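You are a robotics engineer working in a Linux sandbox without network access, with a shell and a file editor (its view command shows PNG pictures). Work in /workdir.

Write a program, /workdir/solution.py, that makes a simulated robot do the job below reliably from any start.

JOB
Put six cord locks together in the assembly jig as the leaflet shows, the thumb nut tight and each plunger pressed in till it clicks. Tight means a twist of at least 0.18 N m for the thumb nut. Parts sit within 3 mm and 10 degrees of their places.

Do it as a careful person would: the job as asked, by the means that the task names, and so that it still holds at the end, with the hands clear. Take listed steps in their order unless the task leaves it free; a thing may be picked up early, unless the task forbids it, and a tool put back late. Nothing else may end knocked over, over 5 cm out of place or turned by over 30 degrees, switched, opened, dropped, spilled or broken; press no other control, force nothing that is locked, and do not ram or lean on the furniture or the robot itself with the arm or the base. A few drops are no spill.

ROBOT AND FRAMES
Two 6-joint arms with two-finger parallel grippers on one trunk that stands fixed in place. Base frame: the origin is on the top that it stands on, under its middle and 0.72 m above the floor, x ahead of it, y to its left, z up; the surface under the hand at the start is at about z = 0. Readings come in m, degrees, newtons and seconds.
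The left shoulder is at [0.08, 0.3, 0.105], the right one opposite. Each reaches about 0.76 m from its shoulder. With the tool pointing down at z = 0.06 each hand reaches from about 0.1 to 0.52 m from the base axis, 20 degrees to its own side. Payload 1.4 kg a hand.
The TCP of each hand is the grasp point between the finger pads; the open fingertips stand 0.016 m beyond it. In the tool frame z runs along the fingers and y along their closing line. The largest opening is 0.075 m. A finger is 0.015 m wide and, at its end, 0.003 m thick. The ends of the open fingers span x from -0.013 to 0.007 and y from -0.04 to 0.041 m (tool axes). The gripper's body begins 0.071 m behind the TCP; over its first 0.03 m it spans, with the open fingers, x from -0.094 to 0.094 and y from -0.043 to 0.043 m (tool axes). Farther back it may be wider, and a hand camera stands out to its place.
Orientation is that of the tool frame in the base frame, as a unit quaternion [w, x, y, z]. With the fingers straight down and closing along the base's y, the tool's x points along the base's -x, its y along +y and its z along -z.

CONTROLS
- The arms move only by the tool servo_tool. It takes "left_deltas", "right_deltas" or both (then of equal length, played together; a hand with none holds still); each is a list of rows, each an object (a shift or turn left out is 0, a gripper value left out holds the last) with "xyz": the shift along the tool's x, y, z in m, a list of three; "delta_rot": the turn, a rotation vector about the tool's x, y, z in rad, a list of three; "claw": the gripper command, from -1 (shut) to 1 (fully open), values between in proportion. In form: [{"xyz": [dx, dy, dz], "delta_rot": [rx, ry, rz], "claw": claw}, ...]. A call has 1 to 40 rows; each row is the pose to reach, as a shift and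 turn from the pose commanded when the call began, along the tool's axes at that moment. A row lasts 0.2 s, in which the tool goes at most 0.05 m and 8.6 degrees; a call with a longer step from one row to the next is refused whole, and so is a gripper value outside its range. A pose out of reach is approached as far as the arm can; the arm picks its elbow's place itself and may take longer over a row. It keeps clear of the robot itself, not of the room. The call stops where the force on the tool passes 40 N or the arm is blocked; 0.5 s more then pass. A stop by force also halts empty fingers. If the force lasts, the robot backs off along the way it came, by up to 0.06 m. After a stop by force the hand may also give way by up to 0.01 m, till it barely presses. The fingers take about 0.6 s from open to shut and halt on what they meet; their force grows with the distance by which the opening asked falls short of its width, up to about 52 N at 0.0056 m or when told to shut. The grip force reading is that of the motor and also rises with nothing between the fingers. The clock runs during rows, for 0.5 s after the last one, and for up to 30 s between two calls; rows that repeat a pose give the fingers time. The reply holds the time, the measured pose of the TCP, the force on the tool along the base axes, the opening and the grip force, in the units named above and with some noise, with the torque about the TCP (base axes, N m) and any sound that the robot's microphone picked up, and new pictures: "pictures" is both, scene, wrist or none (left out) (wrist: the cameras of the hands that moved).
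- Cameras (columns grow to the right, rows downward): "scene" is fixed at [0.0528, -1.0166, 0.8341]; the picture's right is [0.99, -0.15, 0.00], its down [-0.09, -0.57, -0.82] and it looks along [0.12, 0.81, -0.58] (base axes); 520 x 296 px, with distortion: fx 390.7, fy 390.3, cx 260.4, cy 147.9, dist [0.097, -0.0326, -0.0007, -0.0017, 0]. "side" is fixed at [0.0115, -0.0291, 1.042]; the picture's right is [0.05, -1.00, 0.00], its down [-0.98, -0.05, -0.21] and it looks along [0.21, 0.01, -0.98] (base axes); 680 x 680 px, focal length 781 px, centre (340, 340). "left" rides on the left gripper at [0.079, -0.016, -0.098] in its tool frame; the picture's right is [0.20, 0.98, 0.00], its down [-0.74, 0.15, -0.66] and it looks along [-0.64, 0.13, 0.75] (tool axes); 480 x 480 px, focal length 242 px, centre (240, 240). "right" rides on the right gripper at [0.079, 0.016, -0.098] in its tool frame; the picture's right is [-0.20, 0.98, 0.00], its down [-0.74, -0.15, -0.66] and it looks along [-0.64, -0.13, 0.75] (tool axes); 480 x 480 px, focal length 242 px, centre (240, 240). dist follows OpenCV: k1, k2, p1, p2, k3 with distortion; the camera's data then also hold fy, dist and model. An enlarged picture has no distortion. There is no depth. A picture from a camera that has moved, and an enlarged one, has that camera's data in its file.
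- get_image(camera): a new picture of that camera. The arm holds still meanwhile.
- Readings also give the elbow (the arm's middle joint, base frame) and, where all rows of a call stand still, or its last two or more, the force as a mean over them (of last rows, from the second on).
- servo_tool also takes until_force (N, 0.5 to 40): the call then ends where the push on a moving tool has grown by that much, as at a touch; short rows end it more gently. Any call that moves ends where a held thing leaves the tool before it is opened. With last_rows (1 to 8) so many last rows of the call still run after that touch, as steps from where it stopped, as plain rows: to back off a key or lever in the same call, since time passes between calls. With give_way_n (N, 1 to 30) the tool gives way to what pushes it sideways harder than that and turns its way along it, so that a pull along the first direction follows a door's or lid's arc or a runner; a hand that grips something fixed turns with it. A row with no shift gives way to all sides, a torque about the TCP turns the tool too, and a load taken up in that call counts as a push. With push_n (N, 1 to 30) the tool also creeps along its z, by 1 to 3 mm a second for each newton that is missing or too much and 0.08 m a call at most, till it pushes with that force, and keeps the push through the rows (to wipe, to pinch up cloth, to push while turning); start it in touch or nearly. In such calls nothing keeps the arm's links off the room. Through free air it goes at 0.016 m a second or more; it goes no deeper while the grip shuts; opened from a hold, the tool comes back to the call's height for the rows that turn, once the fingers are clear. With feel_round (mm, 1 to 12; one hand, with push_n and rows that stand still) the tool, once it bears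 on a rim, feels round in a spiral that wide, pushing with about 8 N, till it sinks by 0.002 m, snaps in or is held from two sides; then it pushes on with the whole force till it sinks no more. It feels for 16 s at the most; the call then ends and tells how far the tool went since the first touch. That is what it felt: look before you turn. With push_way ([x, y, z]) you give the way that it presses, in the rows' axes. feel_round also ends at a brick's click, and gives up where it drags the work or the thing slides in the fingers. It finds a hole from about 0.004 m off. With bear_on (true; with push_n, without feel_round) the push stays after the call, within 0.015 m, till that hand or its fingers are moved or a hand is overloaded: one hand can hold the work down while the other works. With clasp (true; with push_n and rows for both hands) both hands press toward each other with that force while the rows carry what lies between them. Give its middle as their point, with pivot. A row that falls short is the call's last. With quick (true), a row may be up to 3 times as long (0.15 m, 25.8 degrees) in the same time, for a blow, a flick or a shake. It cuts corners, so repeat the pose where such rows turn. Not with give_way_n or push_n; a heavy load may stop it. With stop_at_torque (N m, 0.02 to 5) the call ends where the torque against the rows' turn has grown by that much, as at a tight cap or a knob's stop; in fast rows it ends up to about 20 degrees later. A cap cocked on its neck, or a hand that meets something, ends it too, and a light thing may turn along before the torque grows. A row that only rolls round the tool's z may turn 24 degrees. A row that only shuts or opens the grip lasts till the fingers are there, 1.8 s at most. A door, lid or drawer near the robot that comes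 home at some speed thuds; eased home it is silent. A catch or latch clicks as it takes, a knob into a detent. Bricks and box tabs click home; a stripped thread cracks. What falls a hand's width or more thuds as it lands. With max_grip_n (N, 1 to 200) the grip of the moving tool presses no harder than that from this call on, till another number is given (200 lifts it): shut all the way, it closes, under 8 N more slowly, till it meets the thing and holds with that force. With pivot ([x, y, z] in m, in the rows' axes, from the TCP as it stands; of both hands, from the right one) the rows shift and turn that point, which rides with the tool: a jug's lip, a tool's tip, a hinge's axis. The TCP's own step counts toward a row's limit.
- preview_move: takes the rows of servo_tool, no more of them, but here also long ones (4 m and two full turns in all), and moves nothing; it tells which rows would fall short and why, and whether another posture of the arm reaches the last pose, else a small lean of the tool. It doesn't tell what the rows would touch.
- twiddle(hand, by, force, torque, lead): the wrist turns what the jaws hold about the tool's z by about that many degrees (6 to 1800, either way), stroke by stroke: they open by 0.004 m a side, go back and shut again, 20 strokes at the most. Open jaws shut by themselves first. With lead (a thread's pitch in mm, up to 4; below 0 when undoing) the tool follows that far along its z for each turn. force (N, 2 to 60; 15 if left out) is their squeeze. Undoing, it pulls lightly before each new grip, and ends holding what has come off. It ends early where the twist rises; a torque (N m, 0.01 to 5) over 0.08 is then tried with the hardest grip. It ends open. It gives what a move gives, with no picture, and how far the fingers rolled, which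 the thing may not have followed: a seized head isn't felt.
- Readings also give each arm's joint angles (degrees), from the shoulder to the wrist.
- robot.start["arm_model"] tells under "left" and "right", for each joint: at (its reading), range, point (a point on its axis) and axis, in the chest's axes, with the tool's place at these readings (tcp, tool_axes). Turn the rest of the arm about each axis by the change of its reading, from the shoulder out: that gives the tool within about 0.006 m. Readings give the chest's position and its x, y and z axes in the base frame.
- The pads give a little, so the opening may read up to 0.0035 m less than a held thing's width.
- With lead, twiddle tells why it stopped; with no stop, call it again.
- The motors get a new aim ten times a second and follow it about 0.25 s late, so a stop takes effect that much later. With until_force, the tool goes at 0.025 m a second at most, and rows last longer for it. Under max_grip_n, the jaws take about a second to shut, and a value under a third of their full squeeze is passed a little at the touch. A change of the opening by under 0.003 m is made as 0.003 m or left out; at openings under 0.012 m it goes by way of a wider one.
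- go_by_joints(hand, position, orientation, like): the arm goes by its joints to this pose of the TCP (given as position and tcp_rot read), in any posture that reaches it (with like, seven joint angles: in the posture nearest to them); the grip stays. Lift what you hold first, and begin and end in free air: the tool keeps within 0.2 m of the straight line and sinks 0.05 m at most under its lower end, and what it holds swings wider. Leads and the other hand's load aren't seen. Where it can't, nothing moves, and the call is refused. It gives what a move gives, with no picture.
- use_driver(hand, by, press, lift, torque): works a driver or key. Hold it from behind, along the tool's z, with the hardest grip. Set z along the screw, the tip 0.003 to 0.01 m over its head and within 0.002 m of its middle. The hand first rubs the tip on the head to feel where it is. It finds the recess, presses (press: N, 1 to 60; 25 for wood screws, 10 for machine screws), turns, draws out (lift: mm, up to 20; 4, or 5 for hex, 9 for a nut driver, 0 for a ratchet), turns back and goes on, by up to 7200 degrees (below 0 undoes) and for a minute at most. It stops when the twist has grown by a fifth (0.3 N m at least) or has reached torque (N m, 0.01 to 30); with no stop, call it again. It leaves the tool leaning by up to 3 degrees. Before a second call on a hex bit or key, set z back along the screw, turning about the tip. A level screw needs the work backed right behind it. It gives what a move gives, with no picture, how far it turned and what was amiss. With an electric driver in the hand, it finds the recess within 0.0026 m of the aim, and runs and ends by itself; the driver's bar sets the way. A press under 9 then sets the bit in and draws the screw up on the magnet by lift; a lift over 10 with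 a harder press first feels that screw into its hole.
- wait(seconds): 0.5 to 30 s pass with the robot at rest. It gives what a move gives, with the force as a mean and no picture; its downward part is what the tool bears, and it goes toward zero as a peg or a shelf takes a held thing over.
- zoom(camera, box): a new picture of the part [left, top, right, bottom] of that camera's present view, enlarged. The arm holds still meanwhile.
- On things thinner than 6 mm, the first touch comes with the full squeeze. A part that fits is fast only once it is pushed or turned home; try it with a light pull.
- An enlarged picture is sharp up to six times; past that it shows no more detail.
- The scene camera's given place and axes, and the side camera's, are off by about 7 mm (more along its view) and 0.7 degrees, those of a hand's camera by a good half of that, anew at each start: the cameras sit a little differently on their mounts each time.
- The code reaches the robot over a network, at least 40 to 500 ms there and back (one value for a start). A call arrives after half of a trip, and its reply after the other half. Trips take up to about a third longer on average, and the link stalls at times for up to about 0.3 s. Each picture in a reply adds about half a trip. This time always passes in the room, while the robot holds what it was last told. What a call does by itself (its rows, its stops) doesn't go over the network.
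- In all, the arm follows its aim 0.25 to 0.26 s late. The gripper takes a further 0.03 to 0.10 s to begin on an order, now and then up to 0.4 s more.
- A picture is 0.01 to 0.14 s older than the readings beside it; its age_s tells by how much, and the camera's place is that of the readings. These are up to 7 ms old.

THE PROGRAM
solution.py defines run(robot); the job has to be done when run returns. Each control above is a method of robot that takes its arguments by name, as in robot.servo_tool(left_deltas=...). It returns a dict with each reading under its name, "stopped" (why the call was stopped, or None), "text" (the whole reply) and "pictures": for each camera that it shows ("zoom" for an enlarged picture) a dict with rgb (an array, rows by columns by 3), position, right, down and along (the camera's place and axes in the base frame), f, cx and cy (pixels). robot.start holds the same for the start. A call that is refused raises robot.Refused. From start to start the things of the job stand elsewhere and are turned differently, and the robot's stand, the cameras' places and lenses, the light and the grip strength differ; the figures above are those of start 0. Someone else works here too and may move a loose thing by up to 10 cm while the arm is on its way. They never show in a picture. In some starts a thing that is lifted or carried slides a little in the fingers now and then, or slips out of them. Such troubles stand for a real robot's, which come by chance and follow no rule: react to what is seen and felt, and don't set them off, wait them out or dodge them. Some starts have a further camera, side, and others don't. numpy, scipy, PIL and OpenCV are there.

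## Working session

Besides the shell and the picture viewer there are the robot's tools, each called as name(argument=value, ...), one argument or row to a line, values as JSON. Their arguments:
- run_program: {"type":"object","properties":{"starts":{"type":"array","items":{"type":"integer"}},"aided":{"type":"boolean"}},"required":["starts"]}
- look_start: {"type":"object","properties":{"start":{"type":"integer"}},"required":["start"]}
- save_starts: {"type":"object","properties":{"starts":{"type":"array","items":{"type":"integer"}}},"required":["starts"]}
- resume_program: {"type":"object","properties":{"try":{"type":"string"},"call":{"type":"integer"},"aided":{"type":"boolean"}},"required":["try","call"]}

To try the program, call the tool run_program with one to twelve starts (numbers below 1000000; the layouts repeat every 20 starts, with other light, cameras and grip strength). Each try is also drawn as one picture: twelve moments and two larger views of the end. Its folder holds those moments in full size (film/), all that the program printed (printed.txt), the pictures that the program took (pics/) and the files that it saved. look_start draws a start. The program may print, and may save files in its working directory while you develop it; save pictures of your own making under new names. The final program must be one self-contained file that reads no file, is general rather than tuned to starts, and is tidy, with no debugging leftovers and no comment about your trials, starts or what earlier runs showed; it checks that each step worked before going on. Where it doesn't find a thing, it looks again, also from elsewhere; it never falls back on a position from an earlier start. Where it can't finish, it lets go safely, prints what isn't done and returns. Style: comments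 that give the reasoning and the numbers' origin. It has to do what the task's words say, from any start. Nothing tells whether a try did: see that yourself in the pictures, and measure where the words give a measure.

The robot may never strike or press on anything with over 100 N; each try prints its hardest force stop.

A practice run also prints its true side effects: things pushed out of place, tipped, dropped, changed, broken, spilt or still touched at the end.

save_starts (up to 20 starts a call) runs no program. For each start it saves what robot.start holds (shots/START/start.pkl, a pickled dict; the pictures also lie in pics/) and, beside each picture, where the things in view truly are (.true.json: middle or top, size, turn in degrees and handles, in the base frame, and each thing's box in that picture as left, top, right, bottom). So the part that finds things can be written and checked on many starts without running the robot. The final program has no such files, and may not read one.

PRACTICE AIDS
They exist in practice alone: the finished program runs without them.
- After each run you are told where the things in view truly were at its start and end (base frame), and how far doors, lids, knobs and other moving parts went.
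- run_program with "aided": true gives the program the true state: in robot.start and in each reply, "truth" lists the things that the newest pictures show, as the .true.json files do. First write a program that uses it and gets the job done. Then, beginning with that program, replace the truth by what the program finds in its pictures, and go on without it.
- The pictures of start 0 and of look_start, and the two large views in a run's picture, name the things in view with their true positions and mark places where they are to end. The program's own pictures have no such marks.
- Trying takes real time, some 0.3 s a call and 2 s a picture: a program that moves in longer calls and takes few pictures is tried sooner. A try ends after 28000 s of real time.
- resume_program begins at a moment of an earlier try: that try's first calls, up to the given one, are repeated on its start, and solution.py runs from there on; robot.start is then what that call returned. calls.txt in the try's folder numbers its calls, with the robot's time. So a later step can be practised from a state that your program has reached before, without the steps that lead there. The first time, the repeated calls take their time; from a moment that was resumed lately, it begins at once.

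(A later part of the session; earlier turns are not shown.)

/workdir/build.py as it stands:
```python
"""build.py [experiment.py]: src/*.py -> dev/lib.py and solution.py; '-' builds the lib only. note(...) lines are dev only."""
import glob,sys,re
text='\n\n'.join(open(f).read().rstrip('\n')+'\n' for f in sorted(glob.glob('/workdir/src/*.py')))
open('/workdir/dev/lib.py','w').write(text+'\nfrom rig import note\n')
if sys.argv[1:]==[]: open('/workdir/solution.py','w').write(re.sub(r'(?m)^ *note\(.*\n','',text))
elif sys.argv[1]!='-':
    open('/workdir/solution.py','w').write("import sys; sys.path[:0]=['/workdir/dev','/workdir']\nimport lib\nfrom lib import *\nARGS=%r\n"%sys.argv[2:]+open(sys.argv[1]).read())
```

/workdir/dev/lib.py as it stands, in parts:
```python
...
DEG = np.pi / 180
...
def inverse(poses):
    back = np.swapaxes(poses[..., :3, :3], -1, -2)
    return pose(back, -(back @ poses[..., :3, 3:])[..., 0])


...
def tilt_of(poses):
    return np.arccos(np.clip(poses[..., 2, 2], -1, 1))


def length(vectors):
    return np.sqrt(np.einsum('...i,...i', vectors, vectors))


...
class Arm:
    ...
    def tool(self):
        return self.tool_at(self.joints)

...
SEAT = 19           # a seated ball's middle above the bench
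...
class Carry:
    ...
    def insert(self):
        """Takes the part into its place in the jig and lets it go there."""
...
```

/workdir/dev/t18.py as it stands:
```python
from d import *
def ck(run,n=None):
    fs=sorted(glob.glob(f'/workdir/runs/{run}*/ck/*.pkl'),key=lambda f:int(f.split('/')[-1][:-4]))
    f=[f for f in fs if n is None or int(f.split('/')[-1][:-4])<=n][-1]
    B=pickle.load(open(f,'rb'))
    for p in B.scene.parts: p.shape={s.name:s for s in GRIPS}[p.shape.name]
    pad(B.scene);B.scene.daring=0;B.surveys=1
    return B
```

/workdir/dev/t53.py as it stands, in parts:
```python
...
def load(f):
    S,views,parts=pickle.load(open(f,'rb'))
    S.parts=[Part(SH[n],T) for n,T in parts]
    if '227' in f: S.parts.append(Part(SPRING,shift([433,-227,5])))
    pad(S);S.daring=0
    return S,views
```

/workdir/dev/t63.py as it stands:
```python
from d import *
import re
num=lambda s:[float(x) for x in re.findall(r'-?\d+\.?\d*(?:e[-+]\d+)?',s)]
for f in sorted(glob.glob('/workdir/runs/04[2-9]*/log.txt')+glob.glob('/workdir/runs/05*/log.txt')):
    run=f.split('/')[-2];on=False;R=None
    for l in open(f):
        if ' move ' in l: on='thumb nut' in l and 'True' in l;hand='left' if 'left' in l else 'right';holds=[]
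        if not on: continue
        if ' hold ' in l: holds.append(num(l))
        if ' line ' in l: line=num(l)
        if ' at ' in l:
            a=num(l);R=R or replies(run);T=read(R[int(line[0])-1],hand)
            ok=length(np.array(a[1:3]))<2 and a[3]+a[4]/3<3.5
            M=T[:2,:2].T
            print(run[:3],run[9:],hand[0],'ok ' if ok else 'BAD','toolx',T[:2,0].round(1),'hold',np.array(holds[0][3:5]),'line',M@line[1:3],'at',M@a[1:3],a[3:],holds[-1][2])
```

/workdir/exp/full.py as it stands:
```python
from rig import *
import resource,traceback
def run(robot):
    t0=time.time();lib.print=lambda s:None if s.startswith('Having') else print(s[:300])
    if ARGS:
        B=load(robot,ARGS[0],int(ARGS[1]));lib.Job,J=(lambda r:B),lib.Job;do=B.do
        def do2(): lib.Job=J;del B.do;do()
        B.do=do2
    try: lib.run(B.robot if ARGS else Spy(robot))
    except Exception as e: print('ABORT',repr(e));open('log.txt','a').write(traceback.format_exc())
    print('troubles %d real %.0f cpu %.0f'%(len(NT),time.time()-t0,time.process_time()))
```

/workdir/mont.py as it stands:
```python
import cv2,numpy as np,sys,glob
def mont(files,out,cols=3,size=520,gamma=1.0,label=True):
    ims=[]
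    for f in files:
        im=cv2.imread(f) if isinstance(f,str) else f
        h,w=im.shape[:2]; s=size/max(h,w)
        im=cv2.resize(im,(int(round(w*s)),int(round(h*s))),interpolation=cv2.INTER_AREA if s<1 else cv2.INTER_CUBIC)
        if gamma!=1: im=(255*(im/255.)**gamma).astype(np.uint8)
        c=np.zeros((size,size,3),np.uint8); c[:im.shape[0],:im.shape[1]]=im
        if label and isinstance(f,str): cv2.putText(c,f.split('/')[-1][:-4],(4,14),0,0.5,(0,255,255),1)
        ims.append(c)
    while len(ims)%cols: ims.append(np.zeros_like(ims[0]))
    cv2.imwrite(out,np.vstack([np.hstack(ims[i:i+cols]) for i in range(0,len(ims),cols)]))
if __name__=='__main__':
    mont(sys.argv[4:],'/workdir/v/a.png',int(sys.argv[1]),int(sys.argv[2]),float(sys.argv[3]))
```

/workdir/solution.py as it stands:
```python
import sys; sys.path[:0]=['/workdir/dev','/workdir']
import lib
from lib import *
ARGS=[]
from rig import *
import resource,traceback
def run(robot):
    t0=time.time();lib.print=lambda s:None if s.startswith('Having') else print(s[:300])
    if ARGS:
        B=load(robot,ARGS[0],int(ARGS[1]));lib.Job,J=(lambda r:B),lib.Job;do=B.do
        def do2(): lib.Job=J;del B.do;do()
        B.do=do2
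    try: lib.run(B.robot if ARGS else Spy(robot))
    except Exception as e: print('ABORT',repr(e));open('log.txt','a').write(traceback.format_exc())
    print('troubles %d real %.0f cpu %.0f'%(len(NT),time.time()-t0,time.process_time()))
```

View /workdir/v/a.png

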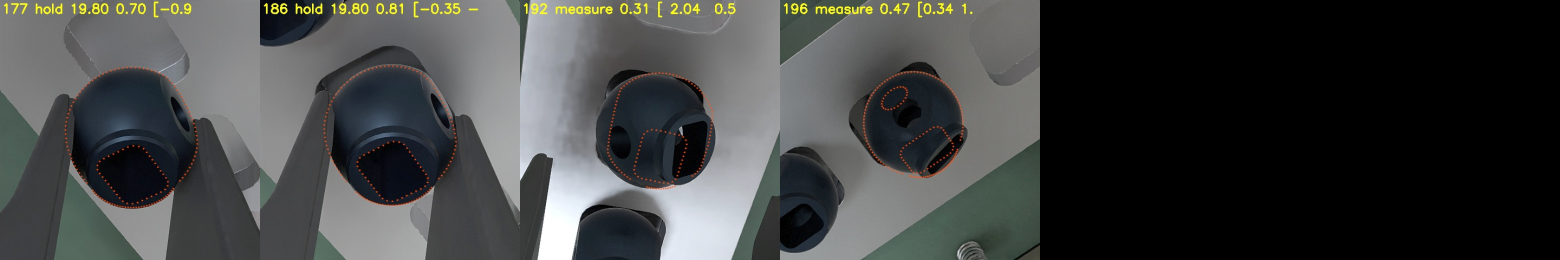

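```bash
cd /workdir && cat > dev/t65.py <<'EOF'
from d import *
import re
num=lambda s:[float(x) for x in re.findall(r'-?\d+\.?\d*(?:e[-+]\d+)?',s)]
rows=[]
for f in sorted(glob.glob('/workdir/runs/04[2-9]*/log.txt')+glob.glob('/workdir/runs/05*/log.txt')):
    run=f.split('/')[-2];on=False
    for l in open(f):
        if ' move ' in l: on=' ball ' in l and 'True' in l;hold=at=None
        if not on: continue
        if ' hold ' in l: hold=num(l)
        if ' at ' in l: at=num(l)
        if ' measure ' in l and at:
            m=num(l);on=False
            v,n,T=pickle.load(open(f[:-7]+'v/%04d_hold.pkl'%hold[0],'rb'))
            spin=np.arccos(abs(v.tool[:3,1]@T[:3,1]))/DEG
            rows.append((spin,T[2,3]-at[3]-SEAT,180-tilt_of(v.tool)/DEG,m[1]>.4 and length(np.array(m[5:7]))<5.5,length(np.array(at[1:3])),at[3],at[4]))
            if not rows[-1][3]: print(run,hold[0],np.array(rows[-1]))
A=np.array(rows,float)
for a,b in((0,20),(20,55),(55,80),(80,91)):
  for h in (0,1):
    k=(A[:,0]>=a)&(A[:,0]<b)&((A[:,1]>1.7)==h);print(a,h,k.sum(),(1-A[k,3]).sum())
EOF
cd dev; python3 t65.py
```

```text
044_start230 173.0 [44.18  3.58  1.03  0.    0.48  0.84  0.6 ]
044_start230 373.0 [ 4.49  0.67 35.85  0.    1.52  0.4   7.8 ]
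049_start41227 186.0 [42.93  2.84  1.61  0.    1.09 -0.61 -0.9 ]
0 0 195 1.0
0 1 2 0.0
20 0 0 0.0
20 1 11 2.0
55 0 0 0.0
55 1 2 0.0
80 0 0 0.0
80 1 1 0.0
```

```bash
cd /workdir && cat > /tmp/e4.py <<'EOF'
import sys; sys.path.insert(0,'dev'); from ed import sub,cut
sub('m_','(SEAT + 3, 2))),','(SEAT + 3, 10))),      # a ball that drops may roll')
sub('j_','12 / np.maximum(room, .5) + 10 * DEG / slack','12 / np.maximum(room, .5) + (10 * DEG / slack) ** 2')
sub('d_','''        out what the soft joints have left undone. If that adds up, the hand is pressing on something."""
        change = inverse(self.tool) @ tool
''','''        out what the soft joints have left undone. If that adds up, the hand is pressing on something.
        A lift is given more leeway, since a stretched arm overshoots by up to 7 mm."""
        change, leeway = inverse(self.tool) @ tool, 12 if (tool - self.tool)[2, 3] > 10 else 6
''')
sub('d_','if self.stopped or length(self.lag) > 6:','if self.stopped or length(self.lag) > leeway:')
EOF
python3 /tmp/e4.py && python3 build.py exp/full.py; du -sh runs/* | sort -h | tail -3; rm -rf runs/00* runs/01*/pics; du -sh runs
```

```text
488M	runs/042_start223
542M	runs/044_start237
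562M	runs/044_start234
25G	runs
```

run_program(
  starts=[74592,3000,3001,3002,3003,3004,3005,3008,3009,3014,3016,3018],
)

```text
start 74592: the program ran to its end; ended at 1765 s after 1351 calls; force stops 0; side effects: none; picture: runs/050_start74592/film.png
truly, at the start (base frame, m): keeper bar middle [0.39, 0.098, 0.006], turned -90.0 degrees; cord lock ball middle [0.465, 0.237, 0.01], turned 68.0 degrees; small spring middle [0.252, 0.211, 0.005], turned -81.0 degrees; cord lock ball middle [0.311, 0.264, 0.01], turned -1.0 degrees; cord lock ball middle [0.071, 0.117, 0.01], turned 143.0 degrees; small spring middle [0.256, 0.066, 0.005], turned -168.0 degrees; cord lock ball middle [0.208, 0.163, 0.01], turned -3.0 degrees; small spring middle [0.24, 0.121, 0.004], turned -90.0 degrees; cord lock ball middle [0.042, -0.121, 0.01], turned 46.0 degrees; small spring middle [0.153, -0.054, 0.005], turned 127.0 degrees; cord lock ball middle [0.263, 0.119, 0.01], turned 94.0 degrees; small spring middle [0.402, -0.095, 0.005], turned -71.0 degrees; thumb nut middle [0.431, -0.266, 0.008], turned -55.0 degrees; loose plunger middle [0.193, -0.26, 0.006], turned -87.0 degrees; loose plunger middle [0.26, -0.004, 0.006], turned 113.0 degrees; loose plunger middle [0.44, 0.042, 0.006], turned -5.0 degrees
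truly, at the end (base frame, m): keeper bar middle [0.22, -0.027, 0.024], turned -90.0 degrees; cord lock ball middle [0.22, -0.101, 0.019], turned 91.0 degrees; small spring middle [0.221, 0.045, 0.016], turned 130.0 degrees; cord lock ball middle [0.22, -0.068, 0.019], turned -91.0 degrees; cord lock ball middle [0.22, 0.014, 0.019], turned 89.0 degrees; small spring middle [0.221, 0.077, 0.016], turned 102.0 degrees; cord lock ball middle [0.22, 0.046, 0.019], turned -91.0 degrees; small spring middle [0.22, -0.134, 0.016], turned 71.0 degrees; cord lock ball middle [0.22, -0.133, 0.019], turned 90.0 degrees; small spring middle [0.22, -0.069, 0.016], turned -107.0 degrees; cord lock ball middle [0.22, 0.078, 0.019], turned 90.0 degrees; small spring middle [0.22, -0.1, 0.016], turned 95.0 degrees; thumb nut middle [0.22, -0.028, 0.038], turned -86.0 degrees; loose plunger middle [0.22, 0.046, 0.032], turned -93.0 degrees; loose plunger middle [0.22, -0.101, 0.032], turned -89.0 degrees; loose plunger middle [0.22, -0.068, 0.032], turned 90.0 degrees
All six cord locks are put together.
troubles 1 real 2619 cpu 121

start 3000: the program ran to its end; ended at 2109 s after 1425 calls; force stops 0; side effects: none; picture: runs/050_start3000/film.png
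truly, at the start (base frame, m): keeper bar middle [0.39, 0.098, 0.006], turned -90.0 degrees; cord lock ball middle [0.442, 0.092, 0.01], turned -42.0 degrees; small spring middle [0.445, 0.021, 0.005], turned -56.0 degrees; cord lock ball middle [0.205, 0.182, 0.01], turned 73.0 degrees; small spring middle [0.33, 0.102, 0.01], turned -83.0 degrees; cord lock ball middle [0.233, 0.309, 0.01], turned 35.0 degrees; small spring middle [0.467, -0.262, 0.005], turned -94.0 degrees; cord lock ball middle [0.191, 0.134, 0.009], turned 77.0 degrees; small spring middle [0.154, 0.041, 0.005], turned -142.0 degrees; cord lock ball middle [0.337, -0.031, 0.01], turned -153.0 degrees; small spring middle [0.172, -0.201, 0.005], turned -19.0 degrees; cord lock ball middle [0.394, -0.177, 0.01], turned -115.0 degrees; small spring middle [0.255, -0.165, 0.005], turned 121.0 degrees; thumb nut middle [0.242, -0.21, 0.008], turned 103.0 degrees; loose plunger middle [0.148, 0.219, 0.006], turned -16.0 degrees; loose plunger middle [0.264, -0.024, 0.006], turned 167.0 degrees
truly, at the end (base frame, m): keeper bar middle [0.22, -0.028, 0.024], turned -90.0 degrees; cord lock ball middle [0.22, -0.101, 0.019], turned -90.0 degrees; small spring middle [0.22, 0.014, 0.016], turned 12.0 degrees; cord lock ball middle [0.22, 0.013, 0.019], turned 89.0 degrees; small spring middle [0.22, 0.076, 0.016], turned -52.0 degrees; cord lock ball middle [0.22, 0.077, 0.019], turned -91.0 degrees; cord lock ball middle [0.22, 0.045, 0.019], turned -90.0 degrees; small spring middle [0.22, 0.046, 0.016], turned -141.0 degrees; cord lock ball middle [0.22, -0.069, 0.019], turned -90.0 degrees; small spring middle [0.221, -0.101, 0.016], turned 55.0 degrees; cord lock ball middle [0.22, -0.133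, 0.019], turned -90.0 degrees; small spring middle [0.22, -0.131, 0.016], turned -135.0 degrees; thumb nut middle [0.22, -0.028, 0.038], turned 73.0 degrees; loose plunger middle [0.22, 0.013, 0.032], turned 89.0 degrees; loose plunger middle [0.22, 0.077, 0.032], turned -91.0 degrees; loose plunger middle [0.22, 0.045, 0.032], turned 91.0 degrees
All six cord locks are put together.
troubles 1 real 2839 cpu 138

start 3001: the program ran to its end; ended at 2208 s after 1358 calls; force stops 0; side effects: none; picture: runs/050_start3001/film.png
truly, at the start (base frame, m): keeper bar middle [0.389, 0.211, 0.006], turned -93.0 degrees; cord lock ball middle [0.259, 0.164, 0.01], turned 113.0 degrees; small spring middle [0.34, 0.144, 0.005], turned 58.0 degrees; cord lock ball middle [0.229, 0.436, 0.01], turned -37.0 degrees; cord lock ball middle [0.419, -0.084, 0.01], turned 97.0 degrees; cord lock ball middle [0.201, 0.306, 0.01], turned -63.0 degrees; cord lock ball middle [0.414, 0.012, 0.01], turned -132.0 degrees; small spring middle [0.447, 0.176, 0.005], turned 165.0 degrees; cord lock ball middle [0.409, -0.031, 0.01], turned -67.0 degrees; thumb nut middle [0.232, -0.116, 0.008], turned -80.0 degrees; loose plunger middle [0.317, -0.202, 0.006], turned 110.0 degrees; loose plunger middle [0.44, -0.144, 0.006], turned 19.0 degrees; loose plunger middle [0.129, 0.041, 0.006], turned -63.0 degrees; loose plunger middle [0.306, 0.084, 0.006], turned -178.0 degrees; loose plunger middle [0.449, -0.211, 0.006], turned -87.0 degrees; loose plunger middle [0.152, -0.141, 0.006], turned 11.0 degrees
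truly, at the end (base frame, m): keeper bar middle [0.22, 0.072, 0.024], turned 90.0 degrees; cord lock ball middle [0.22, 0.145, 0.019], turned 90.0 degrees; cord lock ball middle [0.22, -0.033, 0.019], turned 91.0 degrees; cord lock ball middle [0.22, 0.177, 0.019], turned -90.0 degrees; cord lock ball middle [0.22, -0.001, 0.019], turned -90.0 degrees; cord lock ball middle [0.22, 0.031, 0.019], turned 90.0 degrees; thumb nut middle [0.22, 0.073, 0.038], turned 6.0 degrees; loose plunger middle [0.22, -0.033, 0.032], turned 91.0 degrees; loose plunger middle [0.22, -0.001, 0.032], turned -91.0 degrees; loose plunger middle [0.22, 0.145, 0.032], turned -90.0 degrees; loose plunger middle [0.22, 0.177, 0.032], turned 90.0 degrees; loose plunger middle [0.22, 0.031, 0.032], turned -90.0 degrees; loose plunger middle [0.22, 0.113, 0.032], turned -90.0 degrees; sample tube middle [0.261, -0.301, 0.033], turned 0.0 degrees; sample tube middle [0.327, -0.301, 0.033], turned -125.0 degrees; sample tube middle [0.195, -0.301, 0.033], turned -31.0 degrees
All six cord locks are put together.
troubles 1 real 2998 cpu 124

start 3002: the program ran to its end; ended at 1629 s after 1288 calls; force stops 0; side effects: none; picture: runs/050_start3002/film.png
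truly, at the start (base frame, m): keeper bar middle [0.462, 0.114, 0.006], turned -96.0 degrees; cord lock ball middle [0.331, 0.308, 0.01], turned -6.0 degrees; small spring middle [0.499, -0.184, 0.005], turned 24.0 degrees; cord lock ball middle [0.419, 0.317, 0.01], turned -26.0 degrees; cord lock ball middle [0.225, 0.009, 0.01], turned -60.0 degrees; cord lock ball middle [0.312, -0.071, 0.01], turned -101.0 degrees; cord lock ball middle [0.177, 0.234, 0.01], turned -104.0 degrees; small spring middle [0.479, -0.088, 0.005], turned 140.0 degrees; cord lock ball middle [0.22, 0.128, 0.01], turned -86.0 degrees; thumb nut middle [0.129, -0.107, 0.008], turned 111.0 degrees; loose plunger middle [0.335, 0.027, 0.006], turned 1.0 degrees; loose plunger middle [0.259, -0.225, 0.006], turned 145.0 degrees; loose plunger middle [0.127, -0.168, 0.006], turned -128.0 degrees; loose plunger middle [0.212, -0.032, 0.006], turned -7.0 degrees; loose plunger middle [0.459, -0.131, 0.006], turned 45.0 degrees; loose plunger middle [0.162, -0.24, 0.006], turned 1.0 degrees
truly, at the end (base frame, m): keeper bar middle [0.27, 0.022, 0.024], turned 90.0 degrees; cord lock ball middle [0.27, 0.127, 0.019], turned -91.0 degrees; small spring middle [0.271, 0.097, 0.016], turned 18.0 degrees; cord lock ball middle [0.27, -0.051, 0.019], turned -91.0 degrees; cord lock ball middle [0.27, -0.019, 0.019], turned -90.0 degrees; cord lock ball middle [0.27, -0.083, 0.019], turned 90.0 degrees; cord lock ball middle [0.27, 0.063, 0.019], turned -93.0 degrees; small spring middle [0.271, 0.064, 0.016], turned -166.0 degrees; cord lock ball middle [0.27, 0.095, 0.019], turned -90.0 degrees; thumb nut middle [0.27, 0.022, 0.038], turned -15.0 degrees; loose plunger middle [0.27, 0.127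, 0.032], turned 90.0 degrees; loose plunger middle [0.27, -0.051, 0.032], turned -91.0 degrees; loose plunger middle [0.27, -0.083, 0.032], turned -91.0 degrees; loose plunger middle [0.27, -0.019, 0.032], turned -93.0 degrees; loose plunger middle [0.27, 0.095, 0.032], turned 90.0 degrees; loose plunger middle [0.27, 0.063, 0.032], turned 85.0 degrees
All six cord locks are put together.
troubles 1 real 2474 cpu 103

start 3003: the program ran to its end; ended at 1949 s after 1313 calls; force stops 0; side effects: none; picture: runs/050_start3003/film.png
truly, at the start (base frame, m): keeper bar middle [0.44, 0.148, 0.006], turned -90.0 degrees; cord lock ball middle [0.373, 0.017, 0.01], turned -128.0 degrees; small spring middle [0.193, 0.127, 0.005], turned 90.0 degrees; cord lock ball middle [0.499, 0.163, 0.01], turned 68.0 degrees; cord lock ball middle [0.324, -0.055, 0.01], turned -90.0 degrees; cord lock ball middle [0.384, 0.343, 0.01], turned -12.0 degrees; small spring middle [0.316, 0.039, 0.005], turned 45.0 degrees; cord lock ball middle [0.312, 0.079, 0.01], turned -140.0 degrees; small spring middle [0.187, -0.039, 0.005], turned -83.0 degrees; cord lock ball middle [0.231, 0.099, 0.01], turned 46.0 degrees; small spring middle [0.466, -0.178, 0.005], turned -130.0 degrees; thumb nut middle [0.134, -0.199, 0.008], turned 28.0 degrees; loose plunger middle [0.173, 0.027, 0.006], turned -79.0 degrees; loose plunger middle [0.49, -0.096, 0.006], turned 90.0 degrees; loose plunger middle [0.218, -0.082, 0.006], turned 154.0 degrees; loose plunger middle [0.396, 0.152, 0.006], turned -76.0 degrees
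truly, at the end (base frame, m): keeper bar middle [0.269, 0.022, 0.024], turned 90.0 degrees; cord lock ball middle [0.27, -0.083, 0.019], turned 89.0 degrees; small spring middle [0.271, 0.126, 0.016], turned 136.0 degrees; cord lock ball middle [0.27, -0.019, 0.019], turned 89.0 degrees; cord lock ball middle [0.27, -0.051, 0.019], turned -89.0 degrees; cord lock ball middle [0.27, 0.127, 0.019], turned -90.0 degrees; small spring middle [0.27, 0.064, 0.016], turned -43.0 degrees; cord lock ball middle [0.27, 0.063, 0.019], turned 89.0 degrees; small spring middle [0.271, -0.05, 0.016], turned 175.0 degrees; cord lock ball middle [0.27, 0.095, 0.019], turned 88.0 degrees; small spring middle [0.27, -0.019, 0.016], turned -162.0 degrees; thumb nut middle [0.27, 0.022, 0.038], turned 72.0 degrees; loose plunger middle [0.27, 0.127, 0.032], turned 90.0 degrees; loose plunger middle [0.27, -0.051, 0.032], turned -88.0 degrees; loose plunger middle [0.27, 0.063, 0.032], turned 88.0 degrees; loose plunger middle [0.27, 0.095, 0.032], turned -92.0 degrees
All six cord locks are put together.
troubles 1 real 2731 cpu 114

start 3004: the program ran to its end; ended at 1999 s after 1451 calls; force stops 0; side effects: none; picture: runs/050_start3004/film.png
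truly, at the start (base frame, m): keeper bar middle [0.44, 0.248, 0.006], turned -90.0 degrees; cord lock ball middle [0.393, 0.165, 0.01], turned 54.0 degrees; small spring middle [0.331, -0.087, 0.005], turned -86.0 degrees; cord lock ball middle [0.334, 0.474, 0.01], turned -109.0 degrees; cord lock ball middle [0.307, 0.106, 0.01], turned 22.0 degrees; small spring middle [0.488, 0.085, 0.005], turned -123.0 degrees; cord lock ball middle [0.139, 0.371, 0.01], turned 141.0 degrees; cord lock ball middle [0.436, 0.009, 0.009], turned 88.0 degrees; small spring middle [0.499, 0.128, 0.005], turned 173.0 degrees; cord lock ball middle [0.229, 0.051, 0.01], turned -14.0 degrees; small spring middle [0.485, -0.048, 0.005], turned -88.0 degrees; thumb nut middle [0.465, -0.097, 0.008], turned 13.0 degrees; loose plunger middle [0.219, -0.059, 0.006], turned -73.0 degrees; loose plunger middle [0.165, -0.015, 0.006], turned 38.0 degrees; loose plunger middle [0.1, 0.147, 0.006], turned 109.0 degrees; loose plunger middle [0.492, 0.293, 0.006], turned -68.0 degrees
truly, at the end (base frame, m): keeper bar middle [0.27, 0.122, 0.024], turned 90.0 degrees; cord lock ball middle [0.27, 0.163, 0.019], turned 88.0 degrees; small spring middle [0.27, 0.017, 0.016], turned 5.0 degrees; cord lock ball middle [0.27, 0.017, 0.019], turned 90.0 degrees; cord lock ball middle [0.27, 0.081, 0.019], turned -90.0 degrees; small spring middle [0.27, 0.049, 0.016], turned -76.0 degrees; cord lock ball middle [0.27, 0.195, 0.019], turned -90.0 degrees; cord lock ball middle [0.27, 0.228, 0.019], turned -90.0 degrees; small spring middle [0.27, 0.08, 0.016], turned -140.0 degrees; cord lock ball middle [0.27, 0.05, 0.019], turned -91.0 degrees; small spring middle [0.27, 0.228, 0.016],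 turned -132.0 degrees; thumb nut middle [0.27, 0.123, 0.038], turned -90.0 degrees; loose plunger middle [0.27, 0.081, 0.032], turned -90.0 degrees; loose plunger middle [0.27, 0.05, 0.032], turned 89.0 degrees; loose plunger middle [0.27, 0.228, 0.032], turned 90.0 degrees; loose plunger middle [0.27, 0.195, 0.032], turned 90.0 degrees
All six cord locks are put together.
troubles 0 real 2795 cpu 133

start 3005: the program ran to its end; ended at 1770 s after 1321 calls; force stops 0; side effects: none; picture: runs/050_start3005/film.png
truly, at the start (base frame, m): keeper bar middle [0.431, 0.219, 0.006], turned -90.0 degrees; cord lock ball middle [0.199, 0.1, 0.01], turned 65.0 degrees; small spring middle [0.308, 0.186, 0.005], turned -15.0 degrees; cord lock ball middle [0.495, 0.066, 0.01], turned 85.0 degrees; small spring middle [0.193, -0.009, 0.005], turned 92.0 degrees; cord lock ball middle [0.197, 0.188, 0.01], turned -75.0 degrees; small spring middle [0.167, -0.125, 0.005], turned -74.0 degrees; cord lock ball middle [0.493, 0.161, 0.01], turned 41.0 degrees; cord lock ball middle [0.2, 0.282, 0.01], turned 54.0 degrees; small spring middle [0.233, 0.049, 0.005], turned 177.0 degrees; cord lock ball middle [0.323, -0.029, 0.01], turned -115.0 degrees; small spring middle [0.493, -0.083, 0.005], turned 76.0 degrees; thumb nut middle [0.195, 0.047, 0.008], turned 79.0 degrees; loose plunger middle [0.284, 0.26, 0.006], turned -178.0 degrees; loose plunger middle [0.218, -0.22, 0.006], turned 140.0 degrees; loose plunger middle [0.459, -0.127, 0.006], turned 100.0 degrees
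truly, at the end (base frame, m): keeper bar middle [0.27, 0.022, 0.024], turned 90.0 degrees; cord lock ball middle [0.27, 0.096, 0.019], turned 90.0 degrees; small spring middle [0.271, 0.095, 0.016], turned -178.0 degrees; cord lock ball middle [0.27, -0.051, 0.019], turned -89.0 degrees; small spring middle [0.27, -0.018, 0.016], turned 168.0 degrees; cord lock ball middle [0.27, 0.128, 0.019], turned -90.0 degrees; small spring middle [0.271, -0.083, 0.016], turned 16.0 degrees; cord lock ball middle [0.27, -0.083, 0.019], turned -90.0 degrees; cord lock ball middle [0.27, 0.063, 0.019], turned -90.0 degrees; small spring middle [0.27, 0.064, 0.016], turned -124.0 degrees; cord lock ball middle [0.27, -0.018, 0.019], turned -88.0 degrees; small spring middle [0.27, -0.05, 0.016], turned 16.0 degrees; thumb nut middle [0.27, 0.022, 0.038], turned 23.0 degrees; loose plunger middle [0.27, 0.128, 0.032], turned 90.0 degrees; loose plunger middle [0.27, -0.083, 0.032], turned -90.0 degrees; loose plunger middle [0.27, -0.051, 0.032], turned 90.0 degrees
All six cord locks are put together.
troubles 2 real 2644 cpu 108

start 3008: the program ran to its end; ended at 1786 s after 1184 calls; force stops 0; side effects: none; picture: runs/050_start3008/film.png
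truly, at the start (base frame, m): keeper bar middle [0.431, 0.173, 0.006], turned -94.0 degrees; cord lock ball middle [0.288, 0.272, 0.01], turned 92.0 degrees; cord lock ball middle [0.491, 0.153, 0.01], turned -6.0 degrees; cord lock ball middle [0.352, 0.294, 0.01], turned 133.0 degrees; cord lock ball middle [0.323, -0.101, 0.01], turned 74.0 degrees; cord lock ball middle [0.186, -0.143, 0.01], turned 135.0 degrees; small spring middle [0.496, -0.174, 0.005], turned -9.0 degrees; cord lock ball middle [0.307, 0.09, 0.01], turned -131.0 degrees; thumb nut middle [0.109, -0.139, 0.008], turned 117.0 degrees; loose plunger middle [0.298, 0.202, 0.006], turned 172.0 degrees; loose plunger middle [0.453, 0.008, 0.006], turned -166.0 degrees; loose plunger middle [0.247, -0.168, 0.006], turned -1.0 degrees; loose plunger middle [0.187, 0.035, 0.006], turned -120.0 degrees; loose plunger middle [0.442, -0.054, 0.006], turned -118.0 degrees; loose plunger middle [0.199, -0.082, 0.006], turned -87.0 degrees; sample tube middle [0.377, -0.282, 0.033], turned 47.0 degrees
truly, at the end (base frame, m): keeper bar middle [0.27, 0.022, 0.024], turned 90.0 degrees; cord lock ball middle [0.27, 0.127, 0.019], turned -90.0 degrees; cord lock ball middle [0.27, -0.019, 0.019], turned -89.0 degrees; cord lock ball middle [0.27, 0.095, 0.019], turned 92.0 degrees; cord lock ball middle [0.27, -0.083, 0.019], turned 89.0 degrees; cord lock ball middle [0.27, -0.051, 0.019], turned -90.0 degrees; cord lock ball middle [0.27, 0.063, 0.019], turned 92.0 degrees; thumb nut middle [0.27, 0.022, 0.038], turned 99.0 degrees; loose plunger middle [0.27, 0.127, 0.032], turned 89.0 degrees; loose plunger middle [0.27, -0.019, 0.032], turned 91.0 degrees; loose plunger middle [0.27, -0.083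, 0.032], turned 89.0 degrees; loose plunger middle [0.27, 0.095, 0.032], turned 92.0 degrees; loose plunger middle [0.27, 0.063, 0.032], turned -88.0 degrees; loose plunger middle [0.27, -0.051, 0.032], turned -91.0 degrees; sample tube middle [0.245, -0.351, 0.033], turned -31.0 degrees; sample tube middle [0.311, -0.351, 0.033], turned 0.0 degrees
All six cord locks are put together.
troubles 1 real 2556 cpu 96

start 3009: the program ran to its end; ended at 2032 s after 1256 calls; force stops 0; side effects: none; picture: runs/050_start3009/film.png
truly, at the start (base frame, m): keeper bar middle [0.44, 0.248, 0.006], turned -90.0 degrees; cord lock ball middle [0.196, 0.238, 0.01], turned -35.0 degrees; small spring middle [0.32, 0.239, 0.005], turned 78.0 degrees; cord lock ball middle [0.194, 0.315, 0.01], turned 47.0 degrees; cord lock ball middle [0.24, 0.382, 0.01], turned -103.0 degrees; small spring middle [0.439, -0.128, 0.005], turned 19.0 degrees; cord lock ball middle [0.398, 0.152, 0.01], turned 90.0 degrees; cord lock ball middle [0.222, -0.119, 0.01], turned -174.0 degrees; cord lock ball middle [0.493, 0.204, 0.01], turned -42.0 degrees; thumb nut middle [0.456, 0.041, 0.008], turned 157.0 degrees; loose plunger middle [0.397, 0.241, 0.006], turned 51.0 degrees; loose plunger middle [0.329, 0.136, 0.006], turned 27.0 degrees; loose plunger middle [0.304, -0.001, 0.006], turned 82.0 degrees; loose plunger middle [0.22, -0.005, 0.006], turned -53.0 degrees; loose plunger middle [0.32, 0.175, 0.006], turned 117.0 degrees; loose plunger middle [0.513, -0.134, 0.006], turned -179.0 degrees
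truly, at the end (base frame, m): keeper bar middle [0.27, 0.122, 0.024], turned 90.0 degrees; cord lock ball middle [0.27, 0.227, 0.019], turned -90.0 degrees; cord lock ball middle [0.27, 0.195, 0.019], turned -90.0 degrees; cord lock ball middle [0.27, 0.081, 0.019], turned 89.0 degrees; small spring middle [0.27, 0.164, 0.016], turned 94.0 degrees; cord lock ball middle [0.27, 0.163, 0.019], turned 90.0 degrees; cord lock ball middle [0.27, 0.017, 0.019], turned -90.0 degrees; cord lock ball middle [0.27, 0.049, 0.019], turned -90.0 degrees; thumb nut middle [0.27, 0.122, 0.038], turned -13.0 degrees; loose plunger middle [0.27, 0.163, 0.032], turned 91.0 degrees; loose plunger middle [0.27, 0.195, 0.032], turned 90.0 degrees; loose plunger middle [0.27, 0.081, 0.032], turned 89.0 degrees; loose plunger middle [0.27, 0.017, 0.032], turned -92.0 degrees; loose plunger middle [0.27, 0.227, 0.032], turned -90.0 degrees; loose plunger middle [0.27, 0.049, 0.032], turned 90.0 degrees; sample tube middle [0.245, -0.251, 0.033], turned -31.0 degrees
All six cord locks are put together.
troubles 2 real 2803 cpu 112

start 3014: the program ran to its end; ended at 1704 s after 1013 calls; force stops 0; side effects: none; picture: runs/050_start3014/film.png
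truly, at the start (base frame, m): keeper bar middle [0.438, 0.184, 0.006], turned -89.0 degrees; cord lock ball middle [0.49, 0.199, 0.01], turned 130.0 degrees; small spring middle [0.1, -0.053, 0.005], turned -144.0 degrees; cord lock ball middle [0.387, 0.033, 0.01], turned 85.0 degrees; small spring middle [0.474, -0.097, 0.005], turned 37.0 degrees; cord lock ball middle [0.241, 0.244, 0.01], turned 178.0 degrees; cord lock ball middle [0.16, -0.01, 0.01], turned 82.0 degrees; cord lock ball middle [0.495, 0.074, 0.01], turned 149.0 degrees; cord lock ball middle [0.297, 0.259, 0.01], turned -169.0 degrees; thumb nut middle [0.134, -0.144, 0.008], turned 137.0 degrees; loose plunger middle [0.309, -0.03, 0.006], turned 162.0 degrees; loose plunger middle [0.47, -0.185, 0.006], turned -9.0 degrees; loose plunger middle [0.444, -0.005, 0.006], turned -149.0 degrees; loose plunger middle [0.21, -0.146, 0.006], turned -152.0 degrees; loose plunger middle [0.309, 0.048, 0.006], turned 106.0 degrees; loose plunger middle [0.198, 0.056, 0.006], turned -75.0 degrees
truly, at the end (base frame, m): keeper bar middle [0.269, 0.023, 0.024], turned 90.0 degrees; cord lock ball middle [0.27, -0.082, 0.019], turned 91.0 degrees; small spring middle [0.1, -0.053, 0.005], turned -144.0 degrees; cord lock ball middle [0.27, 0.064, 0.019], turned 90.0 degrees; small spring middle [0.474, -0.097, 0.005], turned 37.0 degrees; cord lock ball middle [0.27, 0.128, 0.019], turned 90.0 degrees; small spring middle [0.054, -0.126, 0.005], turned -53.0 degrees; cord lock ball middle [0.27, -0.018, 0.019], turned 90.0 degrees; cord lock ball middle [0.27, 0.096, 0.019], turned 90.0 degrees; small spring middle [0.277, -0.124, 0.01], turned -23.0 degrees; cord lock ball middle [0.27, -0.05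, 0.019], turned 90.0 degrees; small spring middle [0.212, -0.086, 0.005], turned -5.0 degrees; thumb nut middle [0.138, -0.14, 0.008], turned 135.0 degrees; loose plunger middle [0.309, -0.03, 0.006], turned 162.0 degrees; loose plunger middle [0.47, -0.185, 0.006], turned -9.0 degrees; loose plunger middle [0.444, -0.005, 0.006], turned -149.0 degrees
ABORT SystemError('time cap')
troubles 15 real 2389 cpu 74

start 3016: the program ran to its end; ended at 1646 s after 1218 calls; force stops 0; side effects: none; picture: runs/050_start3016/film.png
truly, at the start (base frame, m): keeper bar middle [0.44, 0.148, 0.006], turned -90.0 degrees; cord lock ball middle [0.312, 0.209, 0.01], turned 114.0 degrees; small spring middle [0.497, -0.193, 0.005], turned 39.0 degrees; cord lock ball middle [0.413, 0.321, 0.01], turned 140.0 degrees; small spring middle [0.447, -0.179, 0.005], turned -103.0 degrees; cord lock ball middle [0.225, 0.077, 0.01], turned -161.0 degrees; cord lock ball middle [0.344, 0.021, 0.01], turned -24.0 degrees; small spring middle [0.314, -0.063, 0.005], turned 29.0 degrees; cord lock ball middle [0.451, -0.035, 0.01], turned -170.0 degrees; small spring middle [0.213, -0.153, 0.005], turned -157.0 degrees; cord lock ball middle [0.158, 0.049, 0.01], turned -89.0 degrees; thumb nut middle [0.153, -0.172, 0.008], turned -83.0 degrees; loose plunger middle [0.261, 0.28, 0.006], turned 160.0 degrees; loose plunger middle [0.2, -0.042, 0.006], turned 131.0 degrees; loose plunger middle [0.448, -0.072, 0.006], turned 152.0 degrees; loose plunger middle [0.48, -0.226, 0.006], turned 116.0 degrees
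truly, at the end (base frame, m): keeper bar middle [0.27, 0.022, 0.024], turned 90.0 degrees; cord lock ball middle [0.27, -0.083, 0.019], turned 88.0 degrees; cord lock ball middle [0.27, 0.063, 0.019], turned -90.0 degrees; cord lock ball middle [0.27, -0.019, 0.019], turned -88.0 degrees; small spring middle [0.271, -0.05, 0.016], turned 115.0 degrees; cord lock ball middle [0.27, -0.051, 0.019], turned -89.0 degrees; small spring middle [0.27, -0.02, 0.016], turned -160.0 degrees; cord lock ball middle [0.27, 0.095, 0.019], turned -90.0 degrees; thumb nut middle [0.27, 0.022, 0.038], turned -99.0 degrees; loose plunger middle [0.27, 0.127, 0.032], turned 90.0 degrees; loose plunger middle [0.27, -0.083, 0.032], turned 88.0 degrees; loose plunger middle [0.27, 0.095, 0.032], turned -90.0 degrees; loose plunger middle [0.27, -0.019, 0.032], turned -89.0 degrees; loose plunger middle [0.27, 0.063, 0.032], turned -90.0 degrees; loose plunger middle [0.27, -0.051, 0.032], turned -89.0 degrees; sample tube middle [0.245, -0.351, 0.033], turned -31.0 degrees
All six cord locks are put together.
troubles 2 real 2459 cpu 104

start 3018: the program ran to its end; ended at 1573 s after 1220 calls; force stops 0; side effects: none; picture: runs/050_start3018/film.png
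truly, at the start (base frame, m): keeper bar middle [0.403, 0.134, 0.006], turned 89.0 degrees; cord lock ball middle [0.182, 0.362, 0.01], turned 91.0 degrees; small spring middle [0.331, 0.183, 0.01], turned -65.0 degrees; cord lock ball middle [0.13, 0.212, 0.01], turned 100.0 degrees; cord lock ball middle [0.325, 0.077, 0.009], turned -5.0 degrees; cord lock ball middle [0.433, -0.125, 0.01], turned -52.0 degrees; cord lock ball middle [0.425, -0.044, 0.01], turned -11.0 degrees; cord lock ball middle [0.257, 0.059, 0.01], turned -58.0 degrees; thumb nut middle [0.21, -0.173, 0.008], turned -43.0 degrees; loose plunger middle [0.446, 0.199, 0.006], turned -111.0 degrees; loose plunger middle [0.102, -0.105, 0.006], turned -123.0 degrees; loose plunger middle [0.149, 0.155, 0.006], turned 94.0 degrees; loose plunger middle [0.134, -0.035, 0.006], turned 85.0 degrees; loose plunger middle [0.393, -0.159, 0.006], turned 24.0 degrees; loose plunger middle [0.164, -0.09, 0.006], turned -19.0 degrees; sample tube middle [0.393, -0.3, 0.033], turned 94.0 degrees
truly, at the end (base frame, m): keeper bar middle [0.219, 0.073, 0.024], turned 90.0 degrees; cord lock ball middle [0.22, 0.032, 0.019], turned -91.0 degrees; cord lock ball middle [0.22, 0.178, 0.019], turned 89.0 degrees; cord lock ball middle [0.22, 0.146, 0.019], turned 90.0 degrees; cord lock ball middle [0.22, 0.0, 0.019], turned -89.0 degrees; cord lock ball middle [0.22, -0.032, 0.019], turned 92.0 degrees; cord lock ball middle [0.22, 0.114, 0.019], turned -90.0 degrees; thumb nut middle [0.22, 0.073, 0.038], turned -27.0 degrees; loose plunger middle [0.22, 0.146, 0.032], turned -89.0 degrees; loose plunger middle [0.22, 0.0, 0.032], turned -90.0 degrees; loose plunger middle [0.22, 0.178, 0.032],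 turned 88.0 degrees; loose plunger middle [0.22, -0.032, 0.032], turned -88.0 degrees; loose plunger middle [0.22, 0.032, 0.032], turned 89.0 degrees; loose plunger middle [0.22, 0.114, 0.032], turned -92.0 degrees; sample tube middle [0.261, -0.301, 0.033], turned 0.0 degrees; sample tube middle [0.327, -0.301, 0.033], turned -125.0 degrees
All six cord locks are put together.
troubles 0 real 2399 cpu 109
```

```bash
cd /workdir && python3 build.py; grep TROUBLE runs/050*/log.txt | cut -c15-100 | grep -v 3014; cd dev; python3 t63.py | grep ^050
```

```text
3000/log.txt:315 TROUBLE no hand can get at the ball
3001/log.txt:1100 TROUBLE the plunger isn't where it was
3002/log.txt:500 TROUBLE something is in the way of the left hand
3003/log.txt:692 TROUBLE the fingers don't have the spring
3005/log.txt:403 TROUBLE the thumb nut doesn't go in
3005/log.txt:434 TROUBLE the thumb nut doesn't go in
3008/log.txt:352 TROUBLE the thumb nut doesn't go in
3009/log.txt:153 TROUBLE the ball hasn't stayed as it was put
3009/log.txt:1163 TROUBLE the fingers don't have the plunger
3016/log.txt:389 TROUBLE the thumb nut doesn't go in
3016/log.txt:693 TROUBLE a part has slipped out of the right hand
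74592/log.txt:565 TROUBLE something is in the way of the left hand
050 3000 r ok  toolx [ 0. -1.] hold [-0.38 -0.13] line [ 0.41 -0.05] at [-0.03 -0.  ] [-0.66, 1.7] 0.84
050 3001 l ok  toolx [-0.  1.] hold [-0.57  0.14] line [ 0.18 -0.15] at [0.07 0.18] [-1.12, -0.9] 0.79
050 3002 l ok  toolx [0. 1.] hold [-1.15  0.45] line [-0.15  0.49] at [-1.01  1.4 ] [0.06, 0.2] 0.6
050 3003 r ok  toolx [-0. -1.] hold [-0.6  -0.22] line [-0.1  -0.49] at [ 0.13 -0.79] [-1.15, 8.7] 0.84
050 3004 l ok  toolx [-0.  1.] hold [-0.97 -0.01] line [ 0.43 -0.14] at [ 0.89 -0.14] [-0.31, 9.0] 0.82
050 3005 l BAD toolx [0. 1.] hold [0.2  0.33] line [ 0.19 -0.16] at [ 0.92 -0.71] [4.03, 12.7] 0.83
050 3005 l BAD toolx [0. 1.] hold [-0.13  0.32] line [0.09 0.39] at [1.47 0.15] [4.31, 16.5] 0.75
050 3005 r ok  toolx [-0. -1.] hold [ 0.03 -0.22] line [-0.23  0.38] at [-0.42  0.12] [0.82, -0.4] 0.79
050 3008 r BAD toolx [-0. -1.] hold [-0.29 -0.34] line [ 0.34 -0.17] at [0.16 0.5 ] [4.04, 8.5] 0.54
050 3008 r ok  toolx [-0. -1.] hold [-1.49 -0.32] line [ 0.32 -0.01] at [-0.98  0.03] [-0.57, -1.8] 0.44
050 3009 l ok  toolx [0. 1.] hold [-0.84  0.18] line [-0.02  0.58] at [0.17 0.13] [-1.11, 7.0] 0.83
050 3014 r BAD toolx [ 0. -1.] hold [-1.75 -0.33] line [0.31 0.24] at [-2.16 -0.08] [-0.46, 1.1] 0.78
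050 3014 r BAD toolx [ 0. -1.] hold [-1.83 -0.26] line [-0.17  0.22] at [-0.27 -0.02] [5.21, 10.8] 0.6
050 3014 r BAD toolx [ 0. -1.] hold [-2.07 -0.27] line [ 0.53 -0.16] at [0.25 0.57] [4.18, 10.4] 0.62
050 3014 r BAD toolx [ 0. -1.] hold [-2.01 -0.36] line [-1.38 -0.46] at [1.25 0.74] [3.77, 12.4] 0.4
050 3014 r BAD toolx [ 0. -1.] hold [-1.59 -0.27] line [-0.04  0.44] at [ 0.41 -0.81] [4.59, 12.5] 0.57
050 3014 r BAD toolx [ 0. -1.] hold [-2.45 -0.32] line [-0.39  0.2 ] at [0.06 0.17] [4.49, 7.6] 0.62
050 3014 l BAD toolx [0. 1.] hold [-0.14  0.44] line [0.38 0.14] at [0.32 0.85] [3.88, 9.0] 0.7
050 3014 r BAD toolx [ 0. -1.] hold [-2.33 -0.42] line [ 1.64 -0.79] at [-0.77  0.26] [3.92, 8.7] 0.45
050 3014 r BAD toolx [ 0.3 -1. ] hold [-2.35 -0.27] line [-0.52 -0.15] at [ 0.86 -0.76] [4.43, 13.2] 0.66
050 3014 r BAD toolx [ 0. -1.] hold [-1.92 -0.19] line [0.13 0.39] at [-0.01  0.35] [5.05, 13.1] 0.72
050 3014 r BAD toolx [ 0. -1.] hold [-2.55 -0.42] line [-0.2   0.41] at [ 0.67 -0.1 ] [4.16, 12.8] 0.55
050 3014 r BAD toolx [-0.2 -1. ] hold [-1.74 -0.35] line [-0.06 -0.05] at [ 0.28 -0.26] [3.74, 11.3] 0.58
050 3014 r BAD toolx [ 0. -1.] hold [-2.2  -0.29] line [-0.29  0.39] at [1.72 1.  ] [4.19, 13.4] 0.6
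050 3016 r BAD toolx [-0. -1.] hold [-0.01 -0.38] line [-0.27 -0.06] at [ 0.63 -0.15] [4.46, 12.2] 0.72
050 3016 r ok  toolx [-0. -1.] hold [ 0.84 -0.24] line [0.13 0.35] at [-0.32 -0.1 ] [-0.99, 0.9] 0.8
050 3018 r ok  toolx [ 0. -1.] hold [-0.13 -0.24] line [-0.06  0.29] at [ 0.5  -1.37] [-0.58, 5.9] 0.87
050 74592 r ok  toolx [ 0. -1.] hold [ 0.27 -0.13] line [ 0.   -0.26] at [-0.07  0.6 ] [-0.49, 6.4] 0.81
```

```bash
cd /workdir && n=$(grep -m1 "move thumb" runs/050_start3014/log.txt | cut -d' ' -f1); W=130 ./lg 050_start3014 $n $((n+85)) lag; head -3 runs/050_start3014/log.txt; cat > dev/t66.py <<'EOF'
from t18 import *
for r in sys.argv[1:]:
    B=ck(r)
    for a in B.arms: print(r,a.hand,a.errors[HAND],a.errors[MOUNT][:3]/DEG,a.errors[MOUNT][3:],a.errors[ZEROS]/DEG,B.calibration.blooms)
EOF
cd dev; python3 t66.py 050_start3014 050_start3005 050_start3000
```

```text
476 bar 0.99 [-0.67 0.21 -0.23 -0.57 0.21 -0.34]
476 move thumb nut [132.76 -142.19 8. ] 2.99 right True [-0. -0. 1.]
480 track 0.95 0.66 [-0.12 0.73 0.03]
493 track 0.94 0.70 [0.68 -0.25 0.02]
493 down [-0.56 0.11 -0.9 ]
497 hold 24.50 0.76 [-1.75 -0.33 -0.14] [0.01 -0.03 -0. ]
500 line [-1.35 0.08 0.7 ] [-0.04 -0.12 -0.03]
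502 line [-0.23 -0.32 -0.11] [0.25 0.16 -0.06]
504 hold 24.50 0.78 [-0.12 -0.01 -0.01] [0.02 -0.03 -0. ]
504 at [0.02 2.16 -0.46] 1.10
515 measure 0.05 [-4.17 -2.24 9.53] [-0. 0. 0.]
518 inspect [134.13 -140.08 11.95] 0.00 ('thumb nut', ([133.87, -142.13, 8. ]), (0.0), np.float64(0.55))
518 TROUBLE the thumb nut doesn't go in
518 move thumb nut [133.87 -142.13 8. ] 3.27 right True [-0. 0. 1.]
521 track 0.96 0.64 [-0.11 0.68 0.02]
524 track 0.97 0.68 [0.6 -0.09 0.03]
524 down [-0.8 0.24 -0.29]
528 hold 24.90 0.58 [-1.83 -0.26 -0.13] [0.01 -0.05 0. ]
531 line [-0.23 0.16 0.96] [-0.06 0.11 0.04]
533 hold 24.90 0.60 [-0. -0. -0.] [0.01 -0.05 0. ]
533 at [0.01 0.27 5.21] 10.80
543 measure 0.04 [-6.75 0.82 -13.86] [0. 0. -0.]
546 inspect [135.94 -141.99 10.17] 0.00 ('thumb nut', ([134.99, -143.43, 8. ]), (0.0), np.float64(0.54))
546 TROUBLE the thumb nut doesn't go in
546 move thumb nut [134.99 -143.43 8. ] 3.48 right True [0. -0. 1.]
551 track 0.98 0.64 [0.06 -0.58 0.03]
554 track 0.98 0.69 [0.04 0.08 -0. ]
561 track 0.99 0.71 [0.14 0.26 -0. ]
561 down [-0.21 0.45 0.18]
62 fixtures 0 [0.28 0.63 0.54]
62 sides 0.09 [575 113  68 444 279 144  51 159 254  59 118 211]
64 inspect [ 212. -142.    0.] 0.00 ('plunger', array([ 208.7 , -143.92,    6.05]), np.float64(84.0), np.float64(0.72))
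050_start3014 left [-1.11 -0.08  1.85] [-0.38  0.01 -0.22] [-3.45 -3.87  3.57] [ 0.02  0.87  0.01 -0.55 -0.67  0.7 ] [0.17 0.06]
050_start3014 right [-2.31 -0.01 -0.18] [0.39 0.35 0.14] [-2.83  3.62  6.82] [-0.16  0.38  0.48 -0.55  2.86 -1.21] [0.17 0.06]
050_start3005 left [-0.62 -0.12  2.45] [ 0.12 -0.02 -0.14] [ 2.4  -2.38 -5.99] [-0.23  0.49 -1.16 -0.95  1.41  1.72] [0.39 0.14]
050_start3005 right [-0.84  0.16  0.48] [-0.37 -0.19  0.29] [ 0.84 -1.69  9.98] [-0.11  0.47 -0.36  0.4   0.22  0.25] [0.39 0.14]
050_start3000 left [-0.62 -0.31  0.26] [-0.27 -0.2   0.23] [2.17 0.13 3.23] [ 0.09 -0.23  0.26  0.28 -1.83 -3.27] [0.39 0.16]
050_start3000 right [-1.    0.39  1.66] [0.17 0.27 0.18] [ 1.47 -4.61  0.89] [-0.01 -0.21  0.15  0.14  1.52 -1.26] [0.39 0.16]
```

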